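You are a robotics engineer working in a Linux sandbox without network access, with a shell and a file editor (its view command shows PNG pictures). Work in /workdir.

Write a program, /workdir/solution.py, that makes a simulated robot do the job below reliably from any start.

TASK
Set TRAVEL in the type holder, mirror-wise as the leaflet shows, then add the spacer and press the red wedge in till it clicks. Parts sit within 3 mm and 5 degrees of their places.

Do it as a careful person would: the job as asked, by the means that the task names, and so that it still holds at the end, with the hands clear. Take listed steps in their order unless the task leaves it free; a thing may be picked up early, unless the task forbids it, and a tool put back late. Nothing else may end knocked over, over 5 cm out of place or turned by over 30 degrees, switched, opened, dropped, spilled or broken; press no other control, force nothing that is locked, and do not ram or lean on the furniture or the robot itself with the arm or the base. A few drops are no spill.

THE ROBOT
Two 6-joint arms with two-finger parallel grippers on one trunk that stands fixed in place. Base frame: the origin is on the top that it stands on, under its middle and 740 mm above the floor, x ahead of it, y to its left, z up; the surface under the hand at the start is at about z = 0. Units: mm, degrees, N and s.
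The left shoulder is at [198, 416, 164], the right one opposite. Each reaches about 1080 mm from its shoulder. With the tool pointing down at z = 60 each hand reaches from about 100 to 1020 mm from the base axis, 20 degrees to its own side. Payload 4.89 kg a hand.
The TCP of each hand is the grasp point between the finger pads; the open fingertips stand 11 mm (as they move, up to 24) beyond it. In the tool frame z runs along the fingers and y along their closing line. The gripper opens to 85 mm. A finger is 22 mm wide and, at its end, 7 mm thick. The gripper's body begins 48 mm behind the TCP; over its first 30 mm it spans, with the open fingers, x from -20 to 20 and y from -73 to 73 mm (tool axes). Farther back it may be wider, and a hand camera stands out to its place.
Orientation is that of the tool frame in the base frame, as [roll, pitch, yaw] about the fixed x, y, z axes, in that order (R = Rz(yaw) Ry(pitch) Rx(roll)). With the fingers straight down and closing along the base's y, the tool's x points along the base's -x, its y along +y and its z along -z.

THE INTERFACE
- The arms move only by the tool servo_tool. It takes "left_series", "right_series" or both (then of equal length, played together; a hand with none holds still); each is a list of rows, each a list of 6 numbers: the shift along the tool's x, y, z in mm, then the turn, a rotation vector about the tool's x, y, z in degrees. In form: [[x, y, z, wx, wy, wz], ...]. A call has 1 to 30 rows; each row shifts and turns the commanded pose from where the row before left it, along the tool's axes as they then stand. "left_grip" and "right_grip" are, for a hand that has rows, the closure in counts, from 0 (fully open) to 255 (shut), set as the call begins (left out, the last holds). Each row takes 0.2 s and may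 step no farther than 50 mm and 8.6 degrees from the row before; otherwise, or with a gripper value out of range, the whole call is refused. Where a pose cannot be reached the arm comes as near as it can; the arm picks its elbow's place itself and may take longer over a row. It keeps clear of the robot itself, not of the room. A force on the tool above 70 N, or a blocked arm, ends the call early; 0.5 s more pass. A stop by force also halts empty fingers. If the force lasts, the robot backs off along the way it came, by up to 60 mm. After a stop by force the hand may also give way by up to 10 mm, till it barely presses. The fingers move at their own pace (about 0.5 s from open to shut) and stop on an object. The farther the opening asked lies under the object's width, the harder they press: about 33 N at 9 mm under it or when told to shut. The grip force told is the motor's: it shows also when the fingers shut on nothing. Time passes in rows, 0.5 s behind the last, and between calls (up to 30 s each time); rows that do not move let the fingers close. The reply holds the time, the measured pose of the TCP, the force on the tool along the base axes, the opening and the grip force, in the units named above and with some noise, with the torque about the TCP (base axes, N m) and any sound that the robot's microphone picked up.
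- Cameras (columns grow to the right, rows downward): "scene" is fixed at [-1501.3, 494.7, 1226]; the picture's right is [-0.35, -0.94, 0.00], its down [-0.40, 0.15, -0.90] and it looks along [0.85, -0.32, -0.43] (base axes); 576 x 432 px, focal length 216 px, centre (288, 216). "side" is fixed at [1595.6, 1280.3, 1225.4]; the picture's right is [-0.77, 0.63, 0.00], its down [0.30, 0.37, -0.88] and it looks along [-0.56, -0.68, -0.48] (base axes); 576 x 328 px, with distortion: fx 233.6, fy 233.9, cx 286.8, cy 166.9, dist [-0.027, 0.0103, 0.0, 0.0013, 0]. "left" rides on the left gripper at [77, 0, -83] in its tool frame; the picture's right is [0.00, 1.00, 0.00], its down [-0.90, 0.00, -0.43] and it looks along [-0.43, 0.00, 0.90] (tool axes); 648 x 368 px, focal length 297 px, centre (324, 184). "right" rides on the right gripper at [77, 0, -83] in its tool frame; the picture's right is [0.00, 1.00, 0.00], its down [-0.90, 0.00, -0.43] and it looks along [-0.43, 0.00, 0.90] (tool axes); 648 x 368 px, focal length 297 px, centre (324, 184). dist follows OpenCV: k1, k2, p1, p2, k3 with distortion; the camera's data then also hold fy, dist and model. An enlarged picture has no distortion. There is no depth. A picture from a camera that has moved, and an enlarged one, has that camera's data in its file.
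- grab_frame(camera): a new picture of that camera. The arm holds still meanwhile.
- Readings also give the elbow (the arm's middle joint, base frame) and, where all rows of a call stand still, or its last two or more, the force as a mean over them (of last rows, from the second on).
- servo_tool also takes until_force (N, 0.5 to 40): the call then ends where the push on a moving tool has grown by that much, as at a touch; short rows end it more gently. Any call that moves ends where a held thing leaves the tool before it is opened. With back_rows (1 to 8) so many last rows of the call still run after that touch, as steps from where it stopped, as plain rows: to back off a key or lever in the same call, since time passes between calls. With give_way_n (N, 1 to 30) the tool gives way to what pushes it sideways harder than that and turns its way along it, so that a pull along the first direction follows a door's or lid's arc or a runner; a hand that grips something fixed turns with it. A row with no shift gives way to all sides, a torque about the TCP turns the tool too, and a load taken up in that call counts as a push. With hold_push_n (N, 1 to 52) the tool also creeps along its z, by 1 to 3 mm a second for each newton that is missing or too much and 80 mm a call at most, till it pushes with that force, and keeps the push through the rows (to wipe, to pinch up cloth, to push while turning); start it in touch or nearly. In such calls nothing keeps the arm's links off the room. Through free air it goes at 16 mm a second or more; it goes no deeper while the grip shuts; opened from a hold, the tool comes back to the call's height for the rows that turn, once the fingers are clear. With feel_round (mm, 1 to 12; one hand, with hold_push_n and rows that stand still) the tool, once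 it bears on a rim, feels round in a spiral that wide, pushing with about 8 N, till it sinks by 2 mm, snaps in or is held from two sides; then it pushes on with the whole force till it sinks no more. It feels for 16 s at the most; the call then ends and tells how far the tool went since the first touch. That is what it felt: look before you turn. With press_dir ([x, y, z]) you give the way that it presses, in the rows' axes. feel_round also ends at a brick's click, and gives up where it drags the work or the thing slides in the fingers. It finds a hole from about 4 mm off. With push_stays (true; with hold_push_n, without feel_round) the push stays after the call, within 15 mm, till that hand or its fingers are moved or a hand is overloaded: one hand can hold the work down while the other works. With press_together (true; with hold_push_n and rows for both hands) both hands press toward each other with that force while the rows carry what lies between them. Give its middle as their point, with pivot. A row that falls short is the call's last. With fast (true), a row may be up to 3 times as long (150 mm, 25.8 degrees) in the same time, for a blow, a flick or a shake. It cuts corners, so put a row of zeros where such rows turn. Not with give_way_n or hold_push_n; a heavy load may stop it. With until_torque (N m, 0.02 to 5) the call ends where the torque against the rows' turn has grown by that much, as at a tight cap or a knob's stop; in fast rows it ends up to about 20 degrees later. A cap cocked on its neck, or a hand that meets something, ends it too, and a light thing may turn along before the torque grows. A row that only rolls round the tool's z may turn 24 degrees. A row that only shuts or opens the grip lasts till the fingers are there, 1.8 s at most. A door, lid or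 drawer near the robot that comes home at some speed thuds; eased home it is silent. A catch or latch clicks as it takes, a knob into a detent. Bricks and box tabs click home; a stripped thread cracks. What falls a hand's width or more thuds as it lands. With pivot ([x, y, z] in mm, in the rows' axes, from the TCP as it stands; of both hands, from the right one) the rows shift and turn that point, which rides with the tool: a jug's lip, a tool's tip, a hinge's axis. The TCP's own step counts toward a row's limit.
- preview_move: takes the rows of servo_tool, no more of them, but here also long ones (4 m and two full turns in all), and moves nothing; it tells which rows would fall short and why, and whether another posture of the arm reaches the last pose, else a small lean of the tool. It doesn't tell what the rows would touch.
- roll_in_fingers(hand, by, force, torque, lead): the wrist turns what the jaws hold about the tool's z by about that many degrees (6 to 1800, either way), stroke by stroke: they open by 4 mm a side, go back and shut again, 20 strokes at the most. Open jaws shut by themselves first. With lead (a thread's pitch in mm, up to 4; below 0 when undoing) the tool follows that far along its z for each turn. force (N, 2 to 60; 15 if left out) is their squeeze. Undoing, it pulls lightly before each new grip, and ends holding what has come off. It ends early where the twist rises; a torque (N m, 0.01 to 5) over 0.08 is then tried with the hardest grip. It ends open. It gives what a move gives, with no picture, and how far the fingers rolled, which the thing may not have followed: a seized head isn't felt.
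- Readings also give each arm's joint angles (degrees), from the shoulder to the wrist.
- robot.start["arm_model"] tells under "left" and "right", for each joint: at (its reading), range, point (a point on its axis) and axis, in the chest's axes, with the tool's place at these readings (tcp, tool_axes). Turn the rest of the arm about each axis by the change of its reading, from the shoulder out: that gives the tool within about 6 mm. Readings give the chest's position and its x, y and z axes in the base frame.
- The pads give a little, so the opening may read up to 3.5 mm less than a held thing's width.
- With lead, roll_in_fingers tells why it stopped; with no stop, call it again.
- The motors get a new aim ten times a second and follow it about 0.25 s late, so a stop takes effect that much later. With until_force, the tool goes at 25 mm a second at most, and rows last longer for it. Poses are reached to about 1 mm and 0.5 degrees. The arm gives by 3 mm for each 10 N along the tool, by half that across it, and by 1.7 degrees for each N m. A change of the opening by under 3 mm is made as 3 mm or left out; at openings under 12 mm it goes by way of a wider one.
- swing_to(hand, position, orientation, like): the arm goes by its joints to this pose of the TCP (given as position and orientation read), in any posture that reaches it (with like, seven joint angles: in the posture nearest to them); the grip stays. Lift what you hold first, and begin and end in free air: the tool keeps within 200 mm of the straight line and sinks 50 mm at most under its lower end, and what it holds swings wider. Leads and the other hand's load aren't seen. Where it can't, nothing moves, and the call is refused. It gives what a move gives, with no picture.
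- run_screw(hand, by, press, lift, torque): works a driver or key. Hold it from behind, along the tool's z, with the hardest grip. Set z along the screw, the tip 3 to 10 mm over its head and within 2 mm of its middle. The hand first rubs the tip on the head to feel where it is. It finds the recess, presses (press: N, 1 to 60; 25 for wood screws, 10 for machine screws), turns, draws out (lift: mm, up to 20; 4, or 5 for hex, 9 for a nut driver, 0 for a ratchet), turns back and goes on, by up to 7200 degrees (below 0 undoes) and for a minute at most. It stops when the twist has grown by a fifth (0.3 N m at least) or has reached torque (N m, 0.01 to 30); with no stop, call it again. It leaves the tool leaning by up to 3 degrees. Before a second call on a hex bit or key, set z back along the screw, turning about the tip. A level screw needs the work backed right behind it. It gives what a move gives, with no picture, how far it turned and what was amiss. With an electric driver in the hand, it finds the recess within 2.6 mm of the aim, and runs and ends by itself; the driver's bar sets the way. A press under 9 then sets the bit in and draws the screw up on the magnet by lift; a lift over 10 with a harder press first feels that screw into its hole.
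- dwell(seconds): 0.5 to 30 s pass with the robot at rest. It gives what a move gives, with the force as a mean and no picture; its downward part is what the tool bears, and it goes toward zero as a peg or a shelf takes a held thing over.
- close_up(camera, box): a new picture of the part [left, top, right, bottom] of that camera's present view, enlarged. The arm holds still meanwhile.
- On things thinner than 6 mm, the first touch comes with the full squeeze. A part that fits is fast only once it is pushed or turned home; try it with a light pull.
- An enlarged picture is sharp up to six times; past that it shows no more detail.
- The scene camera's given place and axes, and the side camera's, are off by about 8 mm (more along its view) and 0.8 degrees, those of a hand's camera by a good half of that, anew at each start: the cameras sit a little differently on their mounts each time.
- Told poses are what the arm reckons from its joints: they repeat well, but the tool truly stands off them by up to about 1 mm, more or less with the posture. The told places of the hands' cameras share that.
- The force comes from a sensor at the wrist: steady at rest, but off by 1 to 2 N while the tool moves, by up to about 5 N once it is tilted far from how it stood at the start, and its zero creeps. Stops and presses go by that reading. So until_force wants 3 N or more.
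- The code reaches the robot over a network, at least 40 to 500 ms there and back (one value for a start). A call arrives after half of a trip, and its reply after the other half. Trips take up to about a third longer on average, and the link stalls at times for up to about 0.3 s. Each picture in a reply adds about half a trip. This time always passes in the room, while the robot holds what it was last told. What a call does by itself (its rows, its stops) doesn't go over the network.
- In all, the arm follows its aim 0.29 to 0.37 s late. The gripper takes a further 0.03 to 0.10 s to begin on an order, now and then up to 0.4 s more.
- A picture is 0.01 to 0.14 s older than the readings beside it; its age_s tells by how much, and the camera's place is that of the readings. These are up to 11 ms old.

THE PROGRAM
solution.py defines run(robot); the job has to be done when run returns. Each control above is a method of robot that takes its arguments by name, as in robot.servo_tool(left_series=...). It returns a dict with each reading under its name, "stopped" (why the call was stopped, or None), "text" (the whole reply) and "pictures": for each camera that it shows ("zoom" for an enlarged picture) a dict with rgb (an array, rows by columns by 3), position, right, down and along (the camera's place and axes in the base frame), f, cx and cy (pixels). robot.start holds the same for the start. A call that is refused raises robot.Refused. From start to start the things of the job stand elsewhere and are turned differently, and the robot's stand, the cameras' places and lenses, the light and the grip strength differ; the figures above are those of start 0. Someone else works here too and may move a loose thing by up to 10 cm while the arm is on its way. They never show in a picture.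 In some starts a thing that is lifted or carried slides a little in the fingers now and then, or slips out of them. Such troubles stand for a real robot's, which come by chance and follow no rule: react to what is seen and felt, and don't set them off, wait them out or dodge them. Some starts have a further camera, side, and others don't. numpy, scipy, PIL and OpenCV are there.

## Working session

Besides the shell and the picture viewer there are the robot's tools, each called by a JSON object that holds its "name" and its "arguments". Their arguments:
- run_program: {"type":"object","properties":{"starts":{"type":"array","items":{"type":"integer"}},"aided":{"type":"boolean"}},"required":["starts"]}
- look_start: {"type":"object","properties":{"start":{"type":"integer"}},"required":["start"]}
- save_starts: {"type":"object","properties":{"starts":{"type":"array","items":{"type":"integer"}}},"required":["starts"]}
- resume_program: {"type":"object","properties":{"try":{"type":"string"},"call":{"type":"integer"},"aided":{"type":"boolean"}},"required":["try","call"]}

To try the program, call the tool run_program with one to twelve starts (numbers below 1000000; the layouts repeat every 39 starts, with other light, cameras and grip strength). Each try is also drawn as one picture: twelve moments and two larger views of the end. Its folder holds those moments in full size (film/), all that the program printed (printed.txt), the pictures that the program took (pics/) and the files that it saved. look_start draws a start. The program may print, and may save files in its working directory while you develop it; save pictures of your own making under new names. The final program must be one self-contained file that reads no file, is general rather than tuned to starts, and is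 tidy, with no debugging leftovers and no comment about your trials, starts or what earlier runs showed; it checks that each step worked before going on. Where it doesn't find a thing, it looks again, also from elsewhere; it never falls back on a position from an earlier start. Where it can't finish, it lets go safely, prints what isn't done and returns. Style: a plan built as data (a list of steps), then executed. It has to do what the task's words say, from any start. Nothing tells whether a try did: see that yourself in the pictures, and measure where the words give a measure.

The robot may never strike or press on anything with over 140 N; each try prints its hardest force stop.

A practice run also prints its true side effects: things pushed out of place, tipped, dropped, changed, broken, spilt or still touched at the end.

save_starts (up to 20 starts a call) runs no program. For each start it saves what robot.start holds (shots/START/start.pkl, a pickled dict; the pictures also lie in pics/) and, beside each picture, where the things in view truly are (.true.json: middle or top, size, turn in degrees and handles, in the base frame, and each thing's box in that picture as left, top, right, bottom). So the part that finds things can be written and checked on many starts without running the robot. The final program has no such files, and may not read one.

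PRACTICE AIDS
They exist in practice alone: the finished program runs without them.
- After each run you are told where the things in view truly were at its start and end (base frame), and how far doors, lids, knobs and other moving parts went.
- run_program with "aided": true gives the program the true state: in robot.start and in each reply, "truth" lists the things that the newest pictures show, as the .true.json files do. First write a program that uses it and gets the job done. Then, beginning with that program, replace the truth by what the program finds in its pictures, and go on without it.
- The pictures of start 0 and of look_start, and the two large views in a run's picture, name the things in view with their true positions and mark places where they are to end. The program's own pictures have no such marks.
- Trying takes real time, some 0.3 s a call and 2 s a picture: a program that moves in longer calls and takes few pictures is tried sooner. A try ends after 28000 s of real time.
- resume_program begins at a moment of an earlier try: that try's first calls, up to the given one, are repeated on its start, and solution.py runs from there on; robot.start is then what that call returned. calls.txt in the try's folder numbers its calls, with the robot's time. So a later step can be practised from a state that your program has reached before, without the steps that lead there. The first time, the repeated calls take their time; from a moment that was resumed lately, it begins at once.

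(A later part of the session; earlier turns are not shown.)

View /tmp/m0.png

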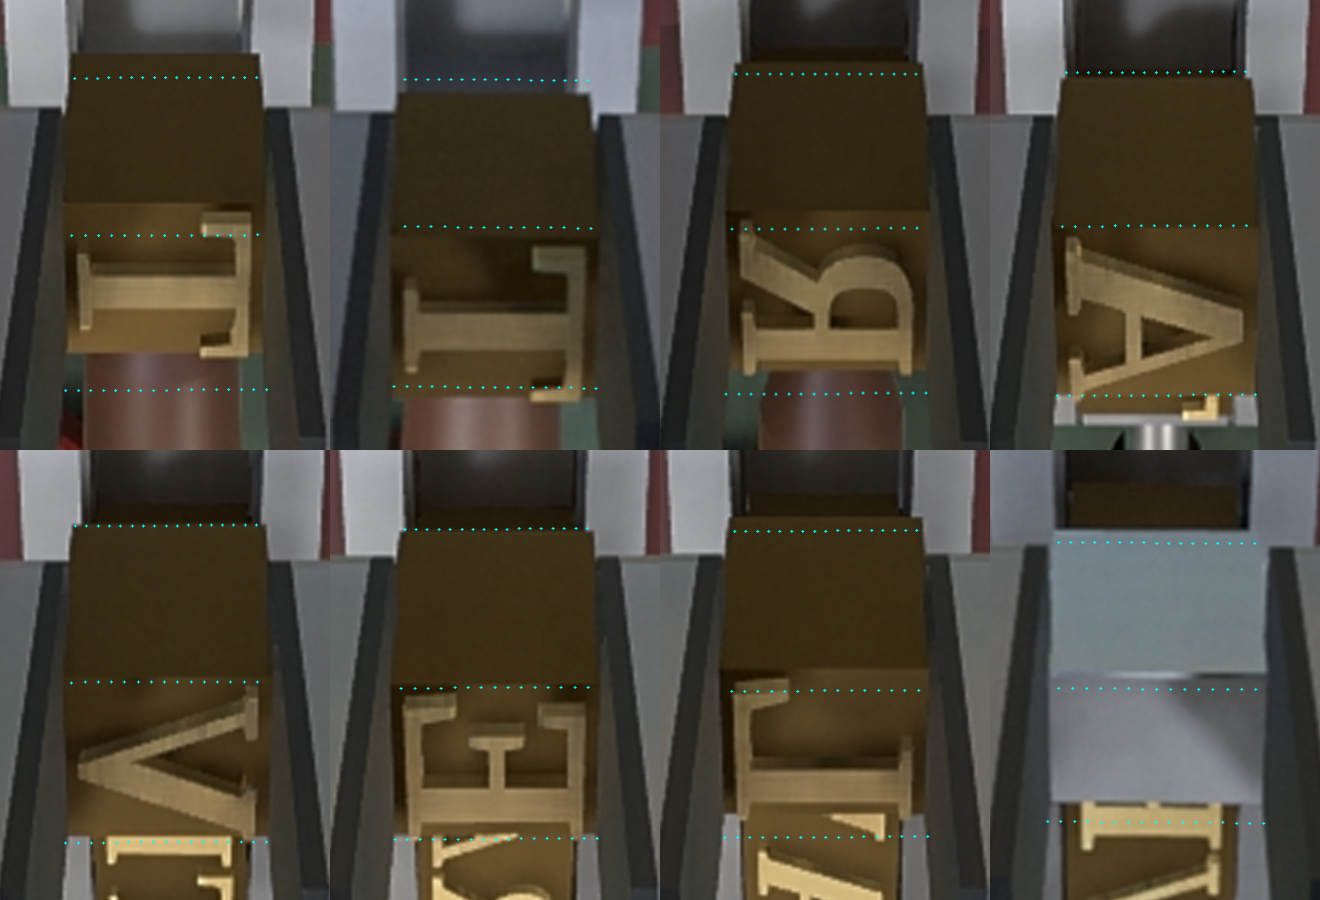

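```bash
cd /workdir; ls; wc -l src/*; cat build.sh; cat src/a_geom.py src/b_kin.py
```

```text
__pycache__
build.sh
dev
layouts.txt
pics
runs
shots
solution.py
src
start0
  233 src/a_geom.py
  142 src/b_kin.py
  290 src/c_vision.py
  109 src/d_scene.py
  122 src/e_arm.py
  147 src/f_plan.py
  157 src/g_look.py
  250 src/h_job.py
 1450 total
#!/bin/bash
cd /workdir; cat src/*.py $1 > solution.py; python -m py_compile solution.py && echo built
"""Set TRAVEL mirror-wise in the type holder, add the spacer and press the wedge home.

Units are mm, degrees and N.  A pose is a 4 x 4 matrix in the base frame.  The holder's
frame lies in the middle of its rim, x toward the handle, z up.  A part's frame lies in the
middle of its foot and has the holder's axes once the part is set.
"""
import functools
import itertools
from collections import Counter, namedtuple

import cv2
import numpy as np
from scipy import ndimage
from scipy.optimize import least_squares
from scipy.spatial.distance import cdist
from scipy.spatial.transform import Rotation

WORD = 'TRAVEL'
UP = np.array([0.0, 0.0, 1.0])


class Trouble(Exception):
    """A step did not work out."""


# ---------------------------------------------------------------- poses

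def pose(rotation=np.eye(3), position=(0, 0, 0)):
    result = np.eye(4)
    result[:3, :3], result[:3, 3] = rotation, position
    return result


def turn(axis, degrees):
    """The pose that turns about x, y or z."""
    c, s = np.cos(np.radians(degrees)), np.sin(np.radians(degrees))
    i, j = {'x': (1, 2), 'y': (2, 0), 'z': (0, 1)}[axis]
    result = np.eye(4)
    result[i, i], result[i, j], result[j, i], result[j, j] = c, -s, s, c
    return result


def shift(x, y, z):
    return pose(position=(x, y, z))


def twist(six):
    """The pose for a shift and a rotation vector."""
    return pose(Rotation.from_rotvec(six[3:6], degrees=True).as_matrix(), six[:3])


def difference(a, b):
    """Shift and rotation vector from pose a to pose b, in a's axes."""
    step = np.linalg.inv(a) @ b
    return np.r_[step[:3, 3], Rotation.from_matrix(step[:3, :3]).as_rotvec(degrees=True)]


def nudged(start, six):
    """The pose shifted, and turned about its own origin, in base axes."""
    return pose(twist(six)[:3, :3] @ start[:3, :3], start[:3, 3] + six[:3])


def apply(frame, points):
    return np.asarray(points, float) @ frame[:3, :3].T + frame[:3, 3]


def raised(start, height):
    return shift(0, 0, height) @ start


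def angle_between(a, b):
    return np.degrees(np.arccos(np.clip(np.dot(a, b), -1, 1)))


def tool_pose(position, heading, pitch=0.0):
    """Fingers down, the camera toward the heading, the fingertips swung its way by pitch."""
    return shift(*position) @ turn('z', heading) @ turn('x', 180) @ turn('y', pitch)


def box_corners(low, high):
    return np.array(list(itertools.product(*zip(low, high))), float)


# ---------------------------------------------------------------- the things of the job

RIM_HEIGHT = 37.0
CHANNEL_DEPTH = 11.0
CHANNEL_HEAD = 57.9
CASE_FLOOR = 5.0
BODY_DEPTH = 17.0
BODY_HEIGHT = 22.0
RELIEF = 2.0
HOLDER_BOXES = (
    ((-69.9, -16.1, -17), (69.9, 16.1, 0)),
    ((-63, -26, -37), (63, 26, -8)),
    ((-12, -48, -37), (12, 48, -29)),
    ((69, -4, -13), (84, 4, -4)),
    ((82, -11, -20), (152, 11, 2)),
)

# Body width and the outline of the raised letter seen from above, in tenths of a mm.
GLYPHS = {
    'T': (15.3, [[-67, 67, -67, 30, -58, 30, -53, 56, -16, 56, -16, -56, -38, -60, -38, -67,
                 38, -67, 38, -60, 16, -56, 16, 56, 53, 56, 58, 30, 67, 30, 67, 67]]),
    'R': (16.35, [[72, 67, -12, 67, -25, 63, -41, 54, -49, 36, -48, 16, -37, 0, -23, -8, -59, -57,
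                   -72, -60, -72, -67, -28, -67, 7, -11, 24, -11, 24, -56, 8, -60, 8, -67, 72, -67,
                   72, -60, 56, -56, 56, 56, 72, 60],
                  [-10, 52, 4, 56, 24, 56, 24, 1, -2, 2, -14, 10, -18, 20, -18, 39]]),
    'A': (16.9, [[-15, 67, -65, -57, -75, -60, -75, -67, -13, -67, -13, -60, -28, -56, -15, -23,
                  37, -23, 50, -56, 33, -60, 33, -67, 75, -67, 75, -60, 65, -57, 16, 67],
                 [11, 46, 32, -11, -11, -11]]),
    'V': (15.85, [[-70, 67, -70, 60, -58, 57, -7, -67, 7, -67, 60, 57, 70, 60, 70, 67, 13, 67,
                   13, 60, 26, 56, -10, -27, -44, 57, -32, 60, -32, 67]]),
    'E': (14.85, [[-56, 67, -56, 33, -46, 33, -42, 56, 13, 56, 13, 7, -23, 7, -27, 21, -37, 21,
                   -37, -19, -27, -19, -23, -5, 13, -5, 13, -56, -47, -55, -55, -29, -65, -29,
                   -63, -67, 65, -67, 65, -60, 48, -56, 48, 56, 65, 60, 65, 67]]),
    'L': (14.35, [[-7, 67, -7, 60, 13, 56, 13, -56, -44, -56, -53, -27, -62, -27, -59, -67,
                   62, -67, 62, -60, 45, -56, 45, 56, 62, 60, 62, 67]]),
}


class Edges:
    """Points along a thing's edges, with their directions and the two faces that meet there."""

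    def __init__(self, lines, spacing, fewest=0):
        rows = []
        for a, b, face_1, face_2, bright_left in lines:
            a, b = np.array(a, float), np.array(b, float)
            length = np.linalg.norm(b - a)
            count = max(int(length / spacing), fewest)
            rows += [np.r_[a + (b - a) * (k + 0.5) / count, (b - a) / length, face_1, face_2, bright_left]
                     for k in range(count)]
        rows = np.array(rows)
        self.points, self.directions, self.faces_1, self.faces_2 = np.split(rows[:, :12], 4, axis=1)
        self.bright_left = rows[:, 12]


def ring(points):
    return zip(points, np.roll(points, -1, axis=0))


def outline_lines(outline, height, hole=False):
    """The edges of a level face that is brighter than what lies round it."""
    if (cv2.contourArea(np.float32(outline), oriented=True) < 0) != hole:
        outline = outline[::-1]
    return [((*a, height), (*b, height), UP, UP, 1) for a, b in ring(outline)]


def prism_lines(profile):
    """The edges of a counter-clockwise (x, z) profile drawn out over the channel's width."""
    normals = [np.array([b[1] - a[1], 0, a[0] - b[0]]) / np.linalg.norm(b - a) for a, b in ring(profile)]
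    half, lines = BODY_DEPTH / 2, []
    for k, (a, b) in enumerate(ring(profile)):
        lines.append(((a[0], -half, a[1]), (a[0], half, a[1]), normals[k - 1], normals[k], 0))
        lines += [((a[0], side * half, a[1]), (b[0], side * half, b[1]), normals[k], (0, side, 0), 0)
                  for side in (-1, 1)]
    return lines, normals


class Part:
    """A letter, the spacer or the wedge: its shape and its place in the holder."""

    def __init__(self, name, profile, head, outlines=(), alike=(np.eye(4),)):
        self.name, self.outlines, self.alike = name, outlines, alike
        self.profile = np.array(profile, float)
        self.width, self.body_height = np.ptp(self.profile, axis=0)
        self.height = self.body_height + (RELIEF if outlines else 0)
        self.middle = np.array([0, 0, self.body_height / 2])
        self.place = shift(head - self.width / 2, 0, -CHANNEL_DEPTH)
        self.corners = np.array([(x, side * BODY_DEPTH / 2, z and self.height)
                                 for x, z in self.profile for side in (-1, 1)])
        lines, normals = prism_lines(self.profile)
        self.faces = normals + [np.array([0.0, side, 0.0]) for side in (-1, 1)]
        self.closings = [face for face in self.faces if not (outlines and face[2])
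                         and any(face @ other < -0.999 for other in self.faces)]
        lattice = itertools.product(*[np.arange(low + 0.5, high, 1.5) for low, high
                                      in zip(self.corners.min(0), self.corners.max(0))])
        self.inner = np.array([(x, y, z) for x, y, z in lattice
                               if cv2.pointPolygonTest(np.float32(self.profile), (x, z), False) > 0])
        self.body_edges, self.cross_edges = Edges(lines, 2.0), Edges(lines[::3], 1.0)
        for k, outline in enumerate(outlines):
            lines += outline_lines(outline, self.height, hole=k > 0)
        self.edges = Edges(lines, 1.5)

    def resting(self, face, x, y, yaw, support):
        """The pose with that face down on a level support, the middle over (x, y)."""
        axis = np.cross(face, -UP)
        size = np.linalg.norm(axis)
        axis = axis / size if size > 1e-6 else np.array([0.0, 1.0, 0.0])
        lying = turn('z', yaw) @ twist(np.r_[0, 0, 0, axis * angle_between(face, -UP)])
        middle = apply(lying, self.middle)
        return shift(x - middle[0], y - middle[1], support - self.lowest(lying)) @ lying

    def lowest(self, at):
        return apply(at, self.corners)[:, 2].min()

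    def face_down(self, at):
        return int(np.argmin(np.array(self.faces) @ at[2, :3]))

    def relief(self, step):
        """Level points over the letter's face and how much of each the letter covers."""
        fine = 0.05
        size = np.round(np.array([self.width - 0.6, BODY_DEPTH - 0.6]) / step).astype(int)
        canvas = np.zeros(np.round(size[::-1] * step / fine).astype(int), np.float32)
        centre = np.array(canvas.shape[::-1]) / 2 - 0.5
        cv2.fillPoly(canvas, [np.round(o / fine + centre).astype(np.int32) for o in self.outlines], 1.0)
        x, y = np.meshgrid(*[(np.arange(n) - (n - 1) / 2) * step for n in size])
        cover = cv2.resize(canvas, tuple(size), interpolation=cv2.INTER_AREA)
        return np.dstack([x, y, np.full_like(x, self.height)]), cover


def make_parts():
    """The parts in the order of the leaflet, from the handle's end on."""
    def block(width, height):
        return [(-width / 2, 0), (width / 2, 0), (width / 2, height), (-width / 2, height)]

    parts, head = [], CHANNEL_HEAD
    for letter in WORD:
        width, outlines = GLYPHS[letter]
        outlines = [np.reshape(o, (-1, 2)) / 10 for o in outlines]
        parts.append(Part(letter, block(width, BODY_HEIGHT), head, outlines))
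        head -= width
    over = shift(0, 0, 20) @ turn('y', 180)
    parts.append(Part('spacer', block(12, 20), head,
                      alike=(np.eye(4), turn('z', 180), over, turn('z', 180) @ over)))
    parts.append(Part('wedge', [(-1.7, 0), (6.75, 0), (6.75, 22), (-6.75, 22)], head - 12))
    return parts


RIM_CORNERS = np.array([(-1, -1, 0), (1, -1, 0), (1, 1, 0), (-1, 1, 0)]) * (69.85, 16.05, 0)
RIM_EDGES = Edges(outline_lines(RIM_CORNERS[:, :2], 0), 3.0, fewest=30)


# ---------------------------------------------------------------- the robot's build

ARM_FOOT = np.array([60.0, -420.0, 164.0])
SIDE_OFFSET, UPPER_ARM, FOREARM, WRIST, HAND = 134.0, 425.0, 392.0, 100.0, 242.0
JOINT_RANGE = np.array([(-170, 170), (-50, 100), (12, 162), (-60, 265), (10, 170), (-168, 168)])
MIRROR = {'right': np.eye(4), 'left': np.diag([1.0, -1.0, 1.0, 1.0])}
CAMERA = np.array([77.0, 0.0, -83.0])
CAMERA_PITCH = 25.6
CAMERA_POSE = shift(*CAMERA) @ turn('y', -CAMERA_PITCH) @ turn('z', 90)
FOCAL, PICTURE_SIZE = 297.0, np.array([648.0, 368.0])
PAD_WIDTH, PAD_THICKNESS, PAD_ROUNDING = 22.0, 7.0, 4.5
FULL_OPENING = 85.0
PARKED = {'left': tool_pose((-300, 700, 380), 330), 'right': tool_pose((400, -300, 400), 180)}
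HEAD_POST, HEAD_POST_RADIUS = np.array([-30.0, 0.0]), 36.0

# Each link as a row of balls: its frame, its two ends, the number of balls and their radius.
LINKS = (
    (0, (0, 0, -140), (0, 0, 0), 4, 80),
    (0, (0, 50, 0), (0, 155, 0), 3, 78),
    (1, (0, 137, -370), (0, 137, -60), 7, 63),
    (1, (0, 0, 0), (0, 150, 0), 4, 42),
    (2, (0, 7, -330), (0, 7, -60), 6, 50),
    (2, (0, 0, 0), (0, 134, 0), 3, 71),
    (3, (0, 0, -280), (0, 0, -100), 5, 62),
    (3, (80, 0, -100), (80, 0, -100), 1, 22),
    (3, (0, 0, -50), (0, 0, 0), 2, 38),
)
BALL_FRAMES = np.concatenate([[frame] * count for frame, _, _, count, _ in LINKS])
BALL_PLACES = np.concatenate([np.linspace((*a, 1), (*b, 1), count) for _, a, b, count, _ in LINKS])
BALL_RADII = np.concatenate([[radius] * count for _, _, _, count, radius in LINKS])
TRUNK_BALLS, HAND_BALLS = slice(0, 14), slice(24, None)


def tip_reach(opening):
    """How far the fingertips stand beyond the TCP."""
    return np.interp(opening, (0, 18, 25, 31, 45, 65, 85), (23.9, 24.2, 23.8, 23.3, 21.4, 17.4, 10.8))


def finger_hulls(opening):
    """Corner sets, in the tool frame, of the pads, their backs and their links."""
    gap, tip, hulls = opening / 2, tip_reach(opening), []
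    for side in (-1, 1):
        pad = box_corners((-11, gap, tip - 38), (11, gap + PAD_THICKNESS, tip))
        back = box_corners((-7.5, gap + 6, tip - 38), (7.5, gap + 13.5, tip - 6))
        link = np.r_[box_corners((-14, gap, tip - 45), (14, gap + 24, tip - 36)),
                     box_corners((-20, 5, -78), (20, 73, -60))]
        hulls += [corners * (1, side, 1) for corners in (pad, back, link)]
    return hulls


def pad_points(opening, spacing):
    """Points over a pad's face with its rounded corners, as (x, 0, z) in the tool frame."""
    half = PAD_WIDTH / 2
    x, back = np.meshgrid(np.linspace(-half, half, int(PAD_WIDTH / spacing) + 1), np.arange(0, 30, spacing))
    outward = np.maximum(np.abs(x) - half + PAD_ROUNDING, 0)
    back = back + PAD_ROUNDING - np.sqrt(PAD_ROUNDING ** 2 - outward ** 2)
    return np.column_stack([x.ravel(), 0 * x.ravel(), tip_reach(opening) - back.ravel()])


@functools.lru_cache(None)
def hand_points(opening):
    """Points over the outside of the whole hand, in the tool frame."""
    def lattice(low, high, spacing):
        return list(itertools.product(*[np.linspace(a, b, int((b - a) / spacing) + 2) for a, b in zip(low, high)]))

    gap, tip = opening / 2, tip_reach(opening)
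    finger = np.vstack([pad_points(opening, 4.4) + (0, gap + y, 0) for y in (0, PAD_THICKNESS)]
                       + [lattice((-7.5, gap + 13, tip - 30), (7.5, gap + 13.5, tip - 6), 7),
                          lattice((-14, gap, tip - 45), (14, gap + 24, tip - 36), 15),
                          lattice((-20, 0, -78), (20, 73, -48), 35)])
    body = [(40 * np.cos(a), 40 * np.sin(a), z) for a in np.radians(range(0, 360, 45)) for z in range(-80, -300, -40)]
    return np.vstack([finger, finger * (1, -1, 1), body, lattice((65, -22, -120), (97, 22, -78), 30),
                      lattice((-57, -20, -122), (-35, 20, -80), 50)])


def looking_at(point, distance, heading, pitch):
    """The tool's pose that puts the point in the middle of its camera's picture."""
    tool = tool_pose((0, 0, 0), heading, pitch)
    return shift(*(point - apply(tool @ CAMERA_POSE, (0, 0, distance)))) @ tool


def arm_frames(joints):
    """Shoulder, elbow, wrist and the tool's pose of an arm built like the right one."""
    j1, j2, j3, j4, j5, j6 = joints
    shoulder = shift(*ARM_FOOT) @ turn('z', j1)
    elbow = shoulder @ turn('y', j2) @ shift(0, 0, UPPER_ARM)
    wrist = elbow @ turn('y', j3) @ shift(0, 0, FOREARM)
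    tool = (wrist @ turn('y', -j4) @ shift(WRIST, SIDE_OFFSET, 0) @ turn('x', 90 - j5)
            @ turn('y', 180) @ turn('z', j6) @ shift(0, 0, HAND))
    return shoulder, elbow, wrist, tool


def tool_at(side, joints):
    return MIRROR[side] @ arm_frames(joints)[3] @ MIRROR[side]


def joints_for(side, tool):
    """The joint angles for a tool pose, elbow up and wrist outward; None beyond reach."""
    tool = MIRROR[side] @ tool @ MIRROR[side]
    tool_x, tool_z = tool[:3, 0], tool[:3, 2]
    centre = tool[:3, 3] - HAND * tool_z - ARM_FOOT
    radius = np.hypot(*centre[:2])
    if radius < SIDE_OFFSET + 10:
        return None
    j1 = np.arctan2(centre[1], centre[0]) - np.arcsin(SIDE_OFFSET / radius)
    j1 = (j1 + np.pi) % (2 * np.pi) - np.pi
    out, across = np.array([np.cos(j1), np.sin(j1), 0]), np.array([-np.sin(j1), np.cos(j1), 0])
    lean = np.arctan2(-tool_z @ out, -tool_z[2])
    link = np.cos(lean) * out - np.sin(lean) * UP
    wrist = centre - WRIST * link
    ahead, above = wrist @ out, wrist[2]
    bend = (ahead ** 2 + above ** 2 - UPPER_ARM ** 2 - FOREARM ** 2) / (2 * UPPER_ARM * FOREARM)
    if abs(bend) >= 1:
        return None
    j3 = np.arccos(bend)
    j2 = np.arctan2(ahead, above) - np.arctan2(FOREARM * np.sin(j3), UPPER_ARM + FOREARM * bend)
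    j5 = np.pi / 2 - np.arcsin(np.clip(tool_z @ across, -1, 1))
    j6 = np.arctan2(-link @ -tool[:3, 1], -link @ tool_x)
    return np.degrees([j1, j2, j3, j2 + j3 - lean, j5, j6])


def arm_balls(side, joints):
    frames = MIRROR[side] @ np.array(arm_frames(joints))
    return np.einsum('nij,nj->ni', frames[BALL_FRAMES], BALL_PLACES)[:, :3]


OTHER_ARM = {'left': arm_balls('right', joints_for('right', PARKED['right'])),
             'right': arm_balls('left', joints_for('left', PARKED['left']))}


def reach_margin(side, tool):
    """How far the arm keeps from the robot itself, the other arm parked; negative out of reach."""
    joints = joints_for(side, tool)
    if joints is None or np.any(joints < JOINT_RANGE[:, 0]) or np.any(joints > JOINT_RANGE[:, 1]):
        return -np.inf
    balls, radii = arm_balls(side, joints), BALL_RADII
    own = cdist(balls[HAND_BALLS], balls[TRUNK_BALLS]) - radii[HAND_BALLS, None] - radii[TRUNK_BALLS]
    other = cdist(balls, OTHER_ARM[side]) - radii[:, None] - radii
    post = np.linalg.norm(balls[:, :2] - HEAD_POST, axis=1) - radii - HEAD_POST_RADIUS
    return min(own.min(), other.min(), post.min())
```

```bash
cd /workdir; cat src/c_vision.py
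```

```text
# ---------------------------------------------------------------- seeing

MOUNT_DOUBT = np.array([4.0, 4.0, 6.0, 0.6, 0.6, 0.6])
TABLE_GREEN = 0.09


def sample(image, pixels):
    """The image's values at these pixels, zero outside."""
    flat = np.float32(pixels).reshape(-1, 2)
    grid = np.resize(flat, (len(flat) // 512 + 1, 512, 2))
    values = cv2.remap(image, grid, None, cv2.INTER_LINEAR).reshape(-1, *image.shape[2:])
    return values[:len(flat)].reshape(*pixels.shape[:-1], *image.shape[2:])


def greenness(tone):
    return tone[..., 1] - (tone[..., 0] + tone[..., 2]) / 2


def redness(tone):
    return tone[..., 0] - tone[..., 1]


def yellowness(tone):
    return (tone[..., 0] + tone[..., 1]) / 2 - tone[..., 2]


class Picture:
    """A picture of a hand's camera.  It follows later changes of that camera's correction."""

    def __init__(self, data, correction, tool, opening):
        self.rgb = np.ascontiguousarray(data['rgb'], np.uint8)
        self.tone = np.log(self.rgb + np.float32(25))
        self.told = pose(np.column_stack([data['right'], data['down'], data['along']]), data['position'])
        self.focal, self.centre = data['f'], np.array([data['cx'], data['cy']]) - 0.5
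        self.correction, self.slopes = correction, {}
        self.in_view = 1 - self.silhouette(apply(tool, hull) for hull in finger_hulls(opening))
        self.in_view[:2] = self.in_view[-2:] = self.in_view[:, :2] = self.in_view[:, -2:] = 0

    @property
    def camera(self):
        return self.told @ twist(self.correction)

    def project(self, points, camera=None):
        camera = self.camera if camera is None else camera
        local = (points - camera[:3, 3]) @ camera[:3, :3]
        return self.centre + self.focal * local[..., :2] / np.maximum(local[..., 2:], 1)

    def on_level(self, pixels, height):
        camera = self.camera
        flat = (pixels - self.centre) / self.focal
        rays = np.concatenate([flat, np.ones_like(flat[..., :1])], axis=-1) @ camera[:3, :3].T
        return camera[:3, 3] + rays * (height - camera[2, 3]) / np.minimum(rays[..., 2:], -0.05)

    def scale(self, point):
        """Pixels to the mm at that point."""
        camera = self.camera
        return self.focal / max((point - camera[:3, 3]) @ camera[:3, 2], 20)

    def shows(self, points):
        return sample(self.in_view, self.project(points)) > 0.9

    def silhouette(self, hulls):
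        mask = np.zeros(self.rgb.shape[:2], np.float32)
        for hull in hulls:
            pixels = np.clip(self.project(hull), -9000, 9000).round().astype(np.int32)
            cv2.fillConvexPoly(mask, cv2.convexHull(pixels), 1.0)
        return mask

    def slope(self, blur):
        """The gradient of whichever colour changes most, as the height of a step."""
        blur = max(0.8, round(blur * 2) / 2)
        if blur not in self.slopes:
            smooth = cv2.GaussianBlur(self.rgb / np.float32(130), (0, 0), blur)
            both = np.stack([cv2.Sobel(smooth, -1, *order, ksize=1) for order in ((1, 0), (0, 1))], axis=-1)
            strongest = (both ** 2).sum(-1).argmax(-1)[..., None, None]
            self.slopes[blur] = np.take_along_axis(both, strongest, 2)[:, :, 0] * np.float32(1.25 * blur)
        return self.slopes[blur]

    def edge_view(self, edges, at):
        """The edge points that face the camera: their numbers, pixels and normals."""
        camera, points = self.camera, apply(at, edges.points)
        toward = (camera[:3, 3] - points) @ at[:3, :3]
        toward /= np.linalg.norm(toward, axis=1, keepdims=True)
        facing = np.maximum((toward * edges.faces_1).sum(1), (toward * edges.faces_2).sum(1)) > 0.15
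        pixels = self.project(points, camera)
        along = self.project(points + edges.directions @ at[:3, :3].T, camera) - pixels
        length = np.linalg.norm(along, axis=1)
        shown = np.flatnonzero(facing & (length > 0.3 * length.max()) & (sample(self.in_view, pixels) > 0.9))
        return shown, pixels[shown], along[shown, ::-1] * (1, -1) / length[shown, None]

    def edges_found(self, edges, at, reach, hidden=None):
        """Where the edges show within reach: model points, pixels, normals and the steps' heights."""
        shown, pixels, normals = self.edge_view(edges, at)
        if hidden and len(shown):
            keep = ~hidden(apply(at, edges.points[shown]), self.camera[:3, 3])
            shown, pixels, normals = shown[keep], pixels[keep], normals[keep]
        scale = self.scale(at[:3, 3])
        offsets = np.linspace(-1, 1, 41)
        span = max(reach * scale, 1.5)
        trail = pixels[:, None] + span * offsets[:, None] * normals[:, None]
        steps = (sample(self.slope(0.12 * scale), trail) * normals[:, None]).sum(-1)
        steps = np.where(edges.bright_left[shown, None] > 0, steps, np.abs(steps))
        peaks = np.zeros_like(steps)
        peaks[:, 1:-1] = steps[:, 1:-1] * (steps[:, 1:-1] >= np.maximum(steps[:, :-2], steps[:, 2:]))
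        best = (np.minimum(peaks, 0.3 + 0.1 * peaks) * (1 - 0.6 * offsets ** 2)).argmax(1)
        rows = np.arange(len(shown))
        return edges.points[shown], trail[rows, best], normals, peaks[rows, best]


FAINTEST_EDGE, EDGE_NOISE = 0.035, 0.5
Fit = namedtuple('Fit', 'at share evidence')


def refine(pictures, edges, at, freedom, axes=np.eye(3), reaches=(1.5, 0.8, 0.6), hidden=None):
    """Fit a thing's pose to the pictures' edges; freedom is how far it may shift and turn in those axes.

    Gives the pose, the share of its edges that were found in place, and by how many they outnumber the missing.
    """
    pivot = pose(axes, apply(at, edges.points.mean(0)))
    local = np.linalg.inv(pivot) @ at
    free = np.flatnonzero(freedom)
    stiffness = np.array(freedom, float)[free] ** -2
    scales = [picture.scale(pivot[:3, 3]) for picture in pictures]
    values = np.zeros(6)

    def misses(values, found):
        placed = pivot @ twist(values) @ local
        return np.concatenate([((picture.project(apply(placed, points)) - pixels) * normals).sum(1) / scale
                               for picture, scale, (points, pixels, normals, _) in zip(pictures, scales, found)])

    for reach in reaches:
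        found = [picture.edges_found(edges, pivot @ twist(values) @ local, reach, hidden) for picture in pictures]
        strong = np.concatenate([steps for *_, steps in found]) > FAINTEST_EDGE
        if strong.sum() < 8:
            return Fit(at, 0.0, -np.inf)
        miss = misses(values, found)
        slopes = np.column_stack([(misses(values + 0.01 * np.eye(6)[k], found) - miss) / 0.01 for k in free])
        change = np.zeros(len(free))
        for spread in np.array([1.0, 0.5, 0.3, 0.3]) * reach:
            weighted = slopes.T * strong / (1 + ((miss + slopes @ change) / spread) ** 2) / EDGE_NOISE ** 2
            change = -np.linalg.solve(weighted @ slopes + np.diag(stiffness),
                                      weighted @ miss + stiffness * values[free])
        values[free] += change
    in_place = strong & (np.abs(misses(values, found)) < max(0.35, 0.7 / min(scales)))
    return Fit(pivot @ twist(values) @ local, in_place.mean(), in_place.sum() - (~in_place).sum())


def holder_guesses(picture):
    """Poses at which the picture's colours suggest the holder, the likeliest first."""
    step, level = 2.5, 20.0
    x, y = np.meshgrid(np.arange(-150, 900, step), np.arange(-450, 1050, step))
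    pixels = picture.project(np.dstack([x, y, np.full_like(x, level)]))
    ground = np.clip(sample(greenness(picture.tone), pixels), -0.35, 0.12)
    u, v = np.meshgrid(*[np.arange(-70, 71) * step] * 2)
    best, best_yaw = np.full(ground.shape, -1.0), np.zeros(ground.shape)
    for yaw in range(0, 360, 6):
        along, across, _ = np.moveaxis(apply(turn('z', -yaw), np.dstack([u, v, 0 * u])), -1, 0)
        pattern = np.zeros(u.shape, np.float32)
        for (low, high), value in reversed(list(zip(HOLDER_BOXES, (-0.4, -1.0, -1.0, -0.4, -0.7)))):
            pattern[(along > low[0]) & (along < high[0]) & (across > low[1]) & (across < high[1])] = value
        pattern = cv2.GaussianBlur(pattern, (0, 0), 1.0) - cv2.GaussianBlur(pattern, (0, 0), 8.0)
        score = cv2.filter2D(ground, -1, pattern / np.linalg.norm(pattern))
        best_yaw[score > best] = yaw
        best = np.maximum(best, score)
    rows, columns = np.nonzero(best == ndimage.maximum_filter(best, 41))
    for k in np.argsort(-best[rows, columns])[:3]:
        cell = rows[k], columns[k]
        yield shift(x[cell], y[cell], RIM_HEIGHT) @ turn('z', best_yaw[cell]), best[cell]


def search(pictures, edges, poses, span, step, plane=np.eye(3)[:2]):
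    """Try each pose at shifts up to span in that plane; give them best first, each at its best shift."""
    steps = np.arange(-span, span + 0.1, step)
    shifts = np.array(list(itertools.product(steps, steps))) @ plane
    middle = apply(poses[0], edges.points.mean(0))
    totals, counts = np.zeros((len(poses), len(shifts))), np.zeros((len(poses), 1))
    for picture in pictures:
        slope = picture.slope(0.55 * step * picture.scale(middle))
        field = slope / (np.linalg.norm(slope, axis=2, keepdims=True) + np.float32(0.12))
        moves = picture.project(middle + shifts) - picture.project(middle)
        for k, at in enumerate(poses):
            shown, pixels, normals = picture.edge_view(edges, at)
            agreement = np.einsum('snk,nk->sn', sample(field, pixels + moves[:, None]), normals)
            totals[k] += (agreement * np.where(edges.bright_left[shown] > 0, np.abs(agreement), agreement)).sum(1)
            counts[k] += len(shown)
    scores = totals / (counts + 5)
    return [shift(*shifts[scores[k].argmax()]) @ poses[k] for k in np.argsort(-scores.max(1))]


def rim_in(picture, guess):
    """The rim's fit in this one picture."""
    at = search([picture], RIM_EDGES, [guess @ turn('z', yaw) for yaw in range(-6, 7, 2)], 16, 2)[0]
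    return refine([picture], RIM_EDGES, at, (5, 5, 5, 1, 1, 3), reaches=(3, 1.5, 0.8))


def fit_camera(sightings, holder, doubt, correction):
    """Correct the camera's mount so that the sightings of the rim's corners agree; give the holder's pose.

    The holder may be off by doubt (mm).  A sighting that will not agree is taken off the list.
    """
    def placed(values):
        return nudged(holder, np.r_[values[6:9], 0, 0, values[9]])

    def misses(values):
        corners = apply(placed(values), RIM_CORNERS)
        return np.array([(picture.project(corners, picture.told @ twist(values)) - pixels).ravel()
                         / (1 + 0.2 * picture.scale(holder[:3, 3])) for picture, pixels in sightings])

    def residuals(values):
        return np.r_[misses(values).ravel() * 2, values[:6] / MOUNT_DOUBT, values[6:] / doubt,
                     (placed(values)[2, 3] - RIM_HEIGHT) / 0.3]

    while True:
        values = least_squares(residuals, np.r_[correction, np.zeros(4)], loss='soft_l1', f_scale=1.5).x
        worst = np.abs(misses(values)).max(1)
        if worst.max() < 3 or len(sightings) == 1:
            correction[:] = values[:6]
            return placed(values)
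        del sightings[worst.argmax()]


def coloured_like(part, tone, ground):
    """Where the colours are those of the part, given the colours of the ground round about."""
    if part.name == 'wedge':
        return (redness(tone) > 0.42) & (yellowness(tone) < 0.8 * redness(tone))
    if part.name == 'spacer':
        unlike = np.hypot(greenness(tone - ground), yellowness(tone - ground)) > 0.07
        return unlike & (np.abs(greenness(tone)) < 0.07) & (redness(tone) < 0.06) & (yellowness(tone) < 0.06)
    return (yellowness(tone) > np.maximum(yellowness(ground), 0.08) + 0.04) & (redness(tone) < 0.55 * yellowness(tone))


def spots(picture, part, height, covered):
    """Pixels at which the colours suggest such a part outside the covered hulls, the likeliest first."""
    scale = picture.scale(picture.on_level(PICTURE_SIZE / 2, height))
    shrink = min(1.0, 0.9 / scale)
    scale *= shrink
    small, free = (cv2.resize(image, None, fx=shrink, fy=shrink, interpolation=cv2.INTER_AREA)
                   for image in (picture.rgb, picture.in_view * (1 - picture.silhouette(covered))))
    tone, ground = (np.log(image + np.float32(25))
                    for image in (cv2.GaussianBlur(small, (0, 0), 0.7), cv2.medianBlur(small, int(25 * scale) * 2 + 1)))
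    alike = free * coloured_like(part, tone, ground)
    bare = np.maximum(1 - free, (greenness(tone) > TABLE_GREEN - 0.02) | (yellowness(tone) > 0.07))
    xx, xy, yy = (ndimage.gaussian_filter(alike, 8 * scale, order) for order in ((2, 0), (1, 1), (0, 2)))
    roundness = -(8 * scale) ** 2 * ((xx + yy) / 2 + np.hypot((xx - yy) / 2, xy))
    strength = roundness * (cv2.GaussianBlur(bare, (0, 0), 20 * scale) > 0.45)
    rows, columns = np.nonzero((strength == ndimage.maximum_filter(strength, int(24 * scale))) & (strength > 0.07))
    order = np.argsort(-strength[rows, columns])
    return (np.column_stack([columns, rows])[order] + 0.5) / shrink - 0.5


def match(pictures, part, poses, span, hidden=None, freedom=(2, 2, 0.5, 0, 0, 8)):
    """The best fit of the part near any of these poses."""
    return max((refine(pictures, part.edges, at, freedom, hidden=hidden)
                for at in search(pictures, part.edges, poses, span, 1.25)[:2]), key=lambda fit: fit.evidence)


def match_resting(pictures, part, point, faces, support, hidden=None):
    """The best fit of the part near that point, turned any way, with one of these faces on the support."""
    return max((match(pictures, part, [part.resting(face, *point[:2], yaw, support) for yaw in range(0, 360, 10)],
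                      8.75, hidden) for face in faces), key=lambda fit: fit.evidence)


def legibility(picture, part, at):
    """How well the face shows this letter where it agrees least: 1 at best, under 0.5 for another letter."""
    step = 0.25
    points, cover = part.relief(step)
    eye = apply(np.linalg.inv(at), picture.camera[:3, 3])
    under = points + (points - eye) * RELIEF / max(eye[2] - part.height, 1)
    used = (np.abs(under[..., :2]) < (part.width / 2 - 0.5, BODY_DEPTH / 2 - 0.5)).all(-1)
    used &= picture.shows(apply(at, points))
    if min(cover[used].sum(), (1 - cover[used]).sum()) < 0.15 * cover.size:
        return 0.0
    seen = sample(picture.rgb[..., 2].astype(np.float32), picture.project(apply(at, points)))
    dark, bright = np.median(seen[used & (cover < 0.1)]), np.median(seen[used & (cover > 0.9)])
    if bright < dark + 12:
        return 0.0
    cover = cv2.GaussianBlur(cover, (0, 0), 0.7 / picture.scale(at[:3, 3]) / step)
    wrong = used * (np.clip((seen - dark) / (bright - dark), 0, 1) - cover)
    return 1 - np.abs(cv2.GaussianBlur(wrong, (0, 0), 0.6 / step)).max()


def has_slid(picture, part, at):
    """Whether a part that is held by its front and back no longer shows at that pose."""
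    ray = apply(at, part.middle) - picture.camera[:3, 3]
    ray /= np.linalg.norm(ray)
    axes = np.column_stack([np.cross(at[:3, 1], ray), at[:3, 1], ray])
    fit = refine([picture], part.cross_edges, at, (3, 0, 0, 0, 2, 0), axes, (2.2, 1.2, 0.7))
    return fit.share < 0.5 or np.linalg.norm(apply(fit.at, part.middle) - apply(at, part.middle)) > 1.5
```

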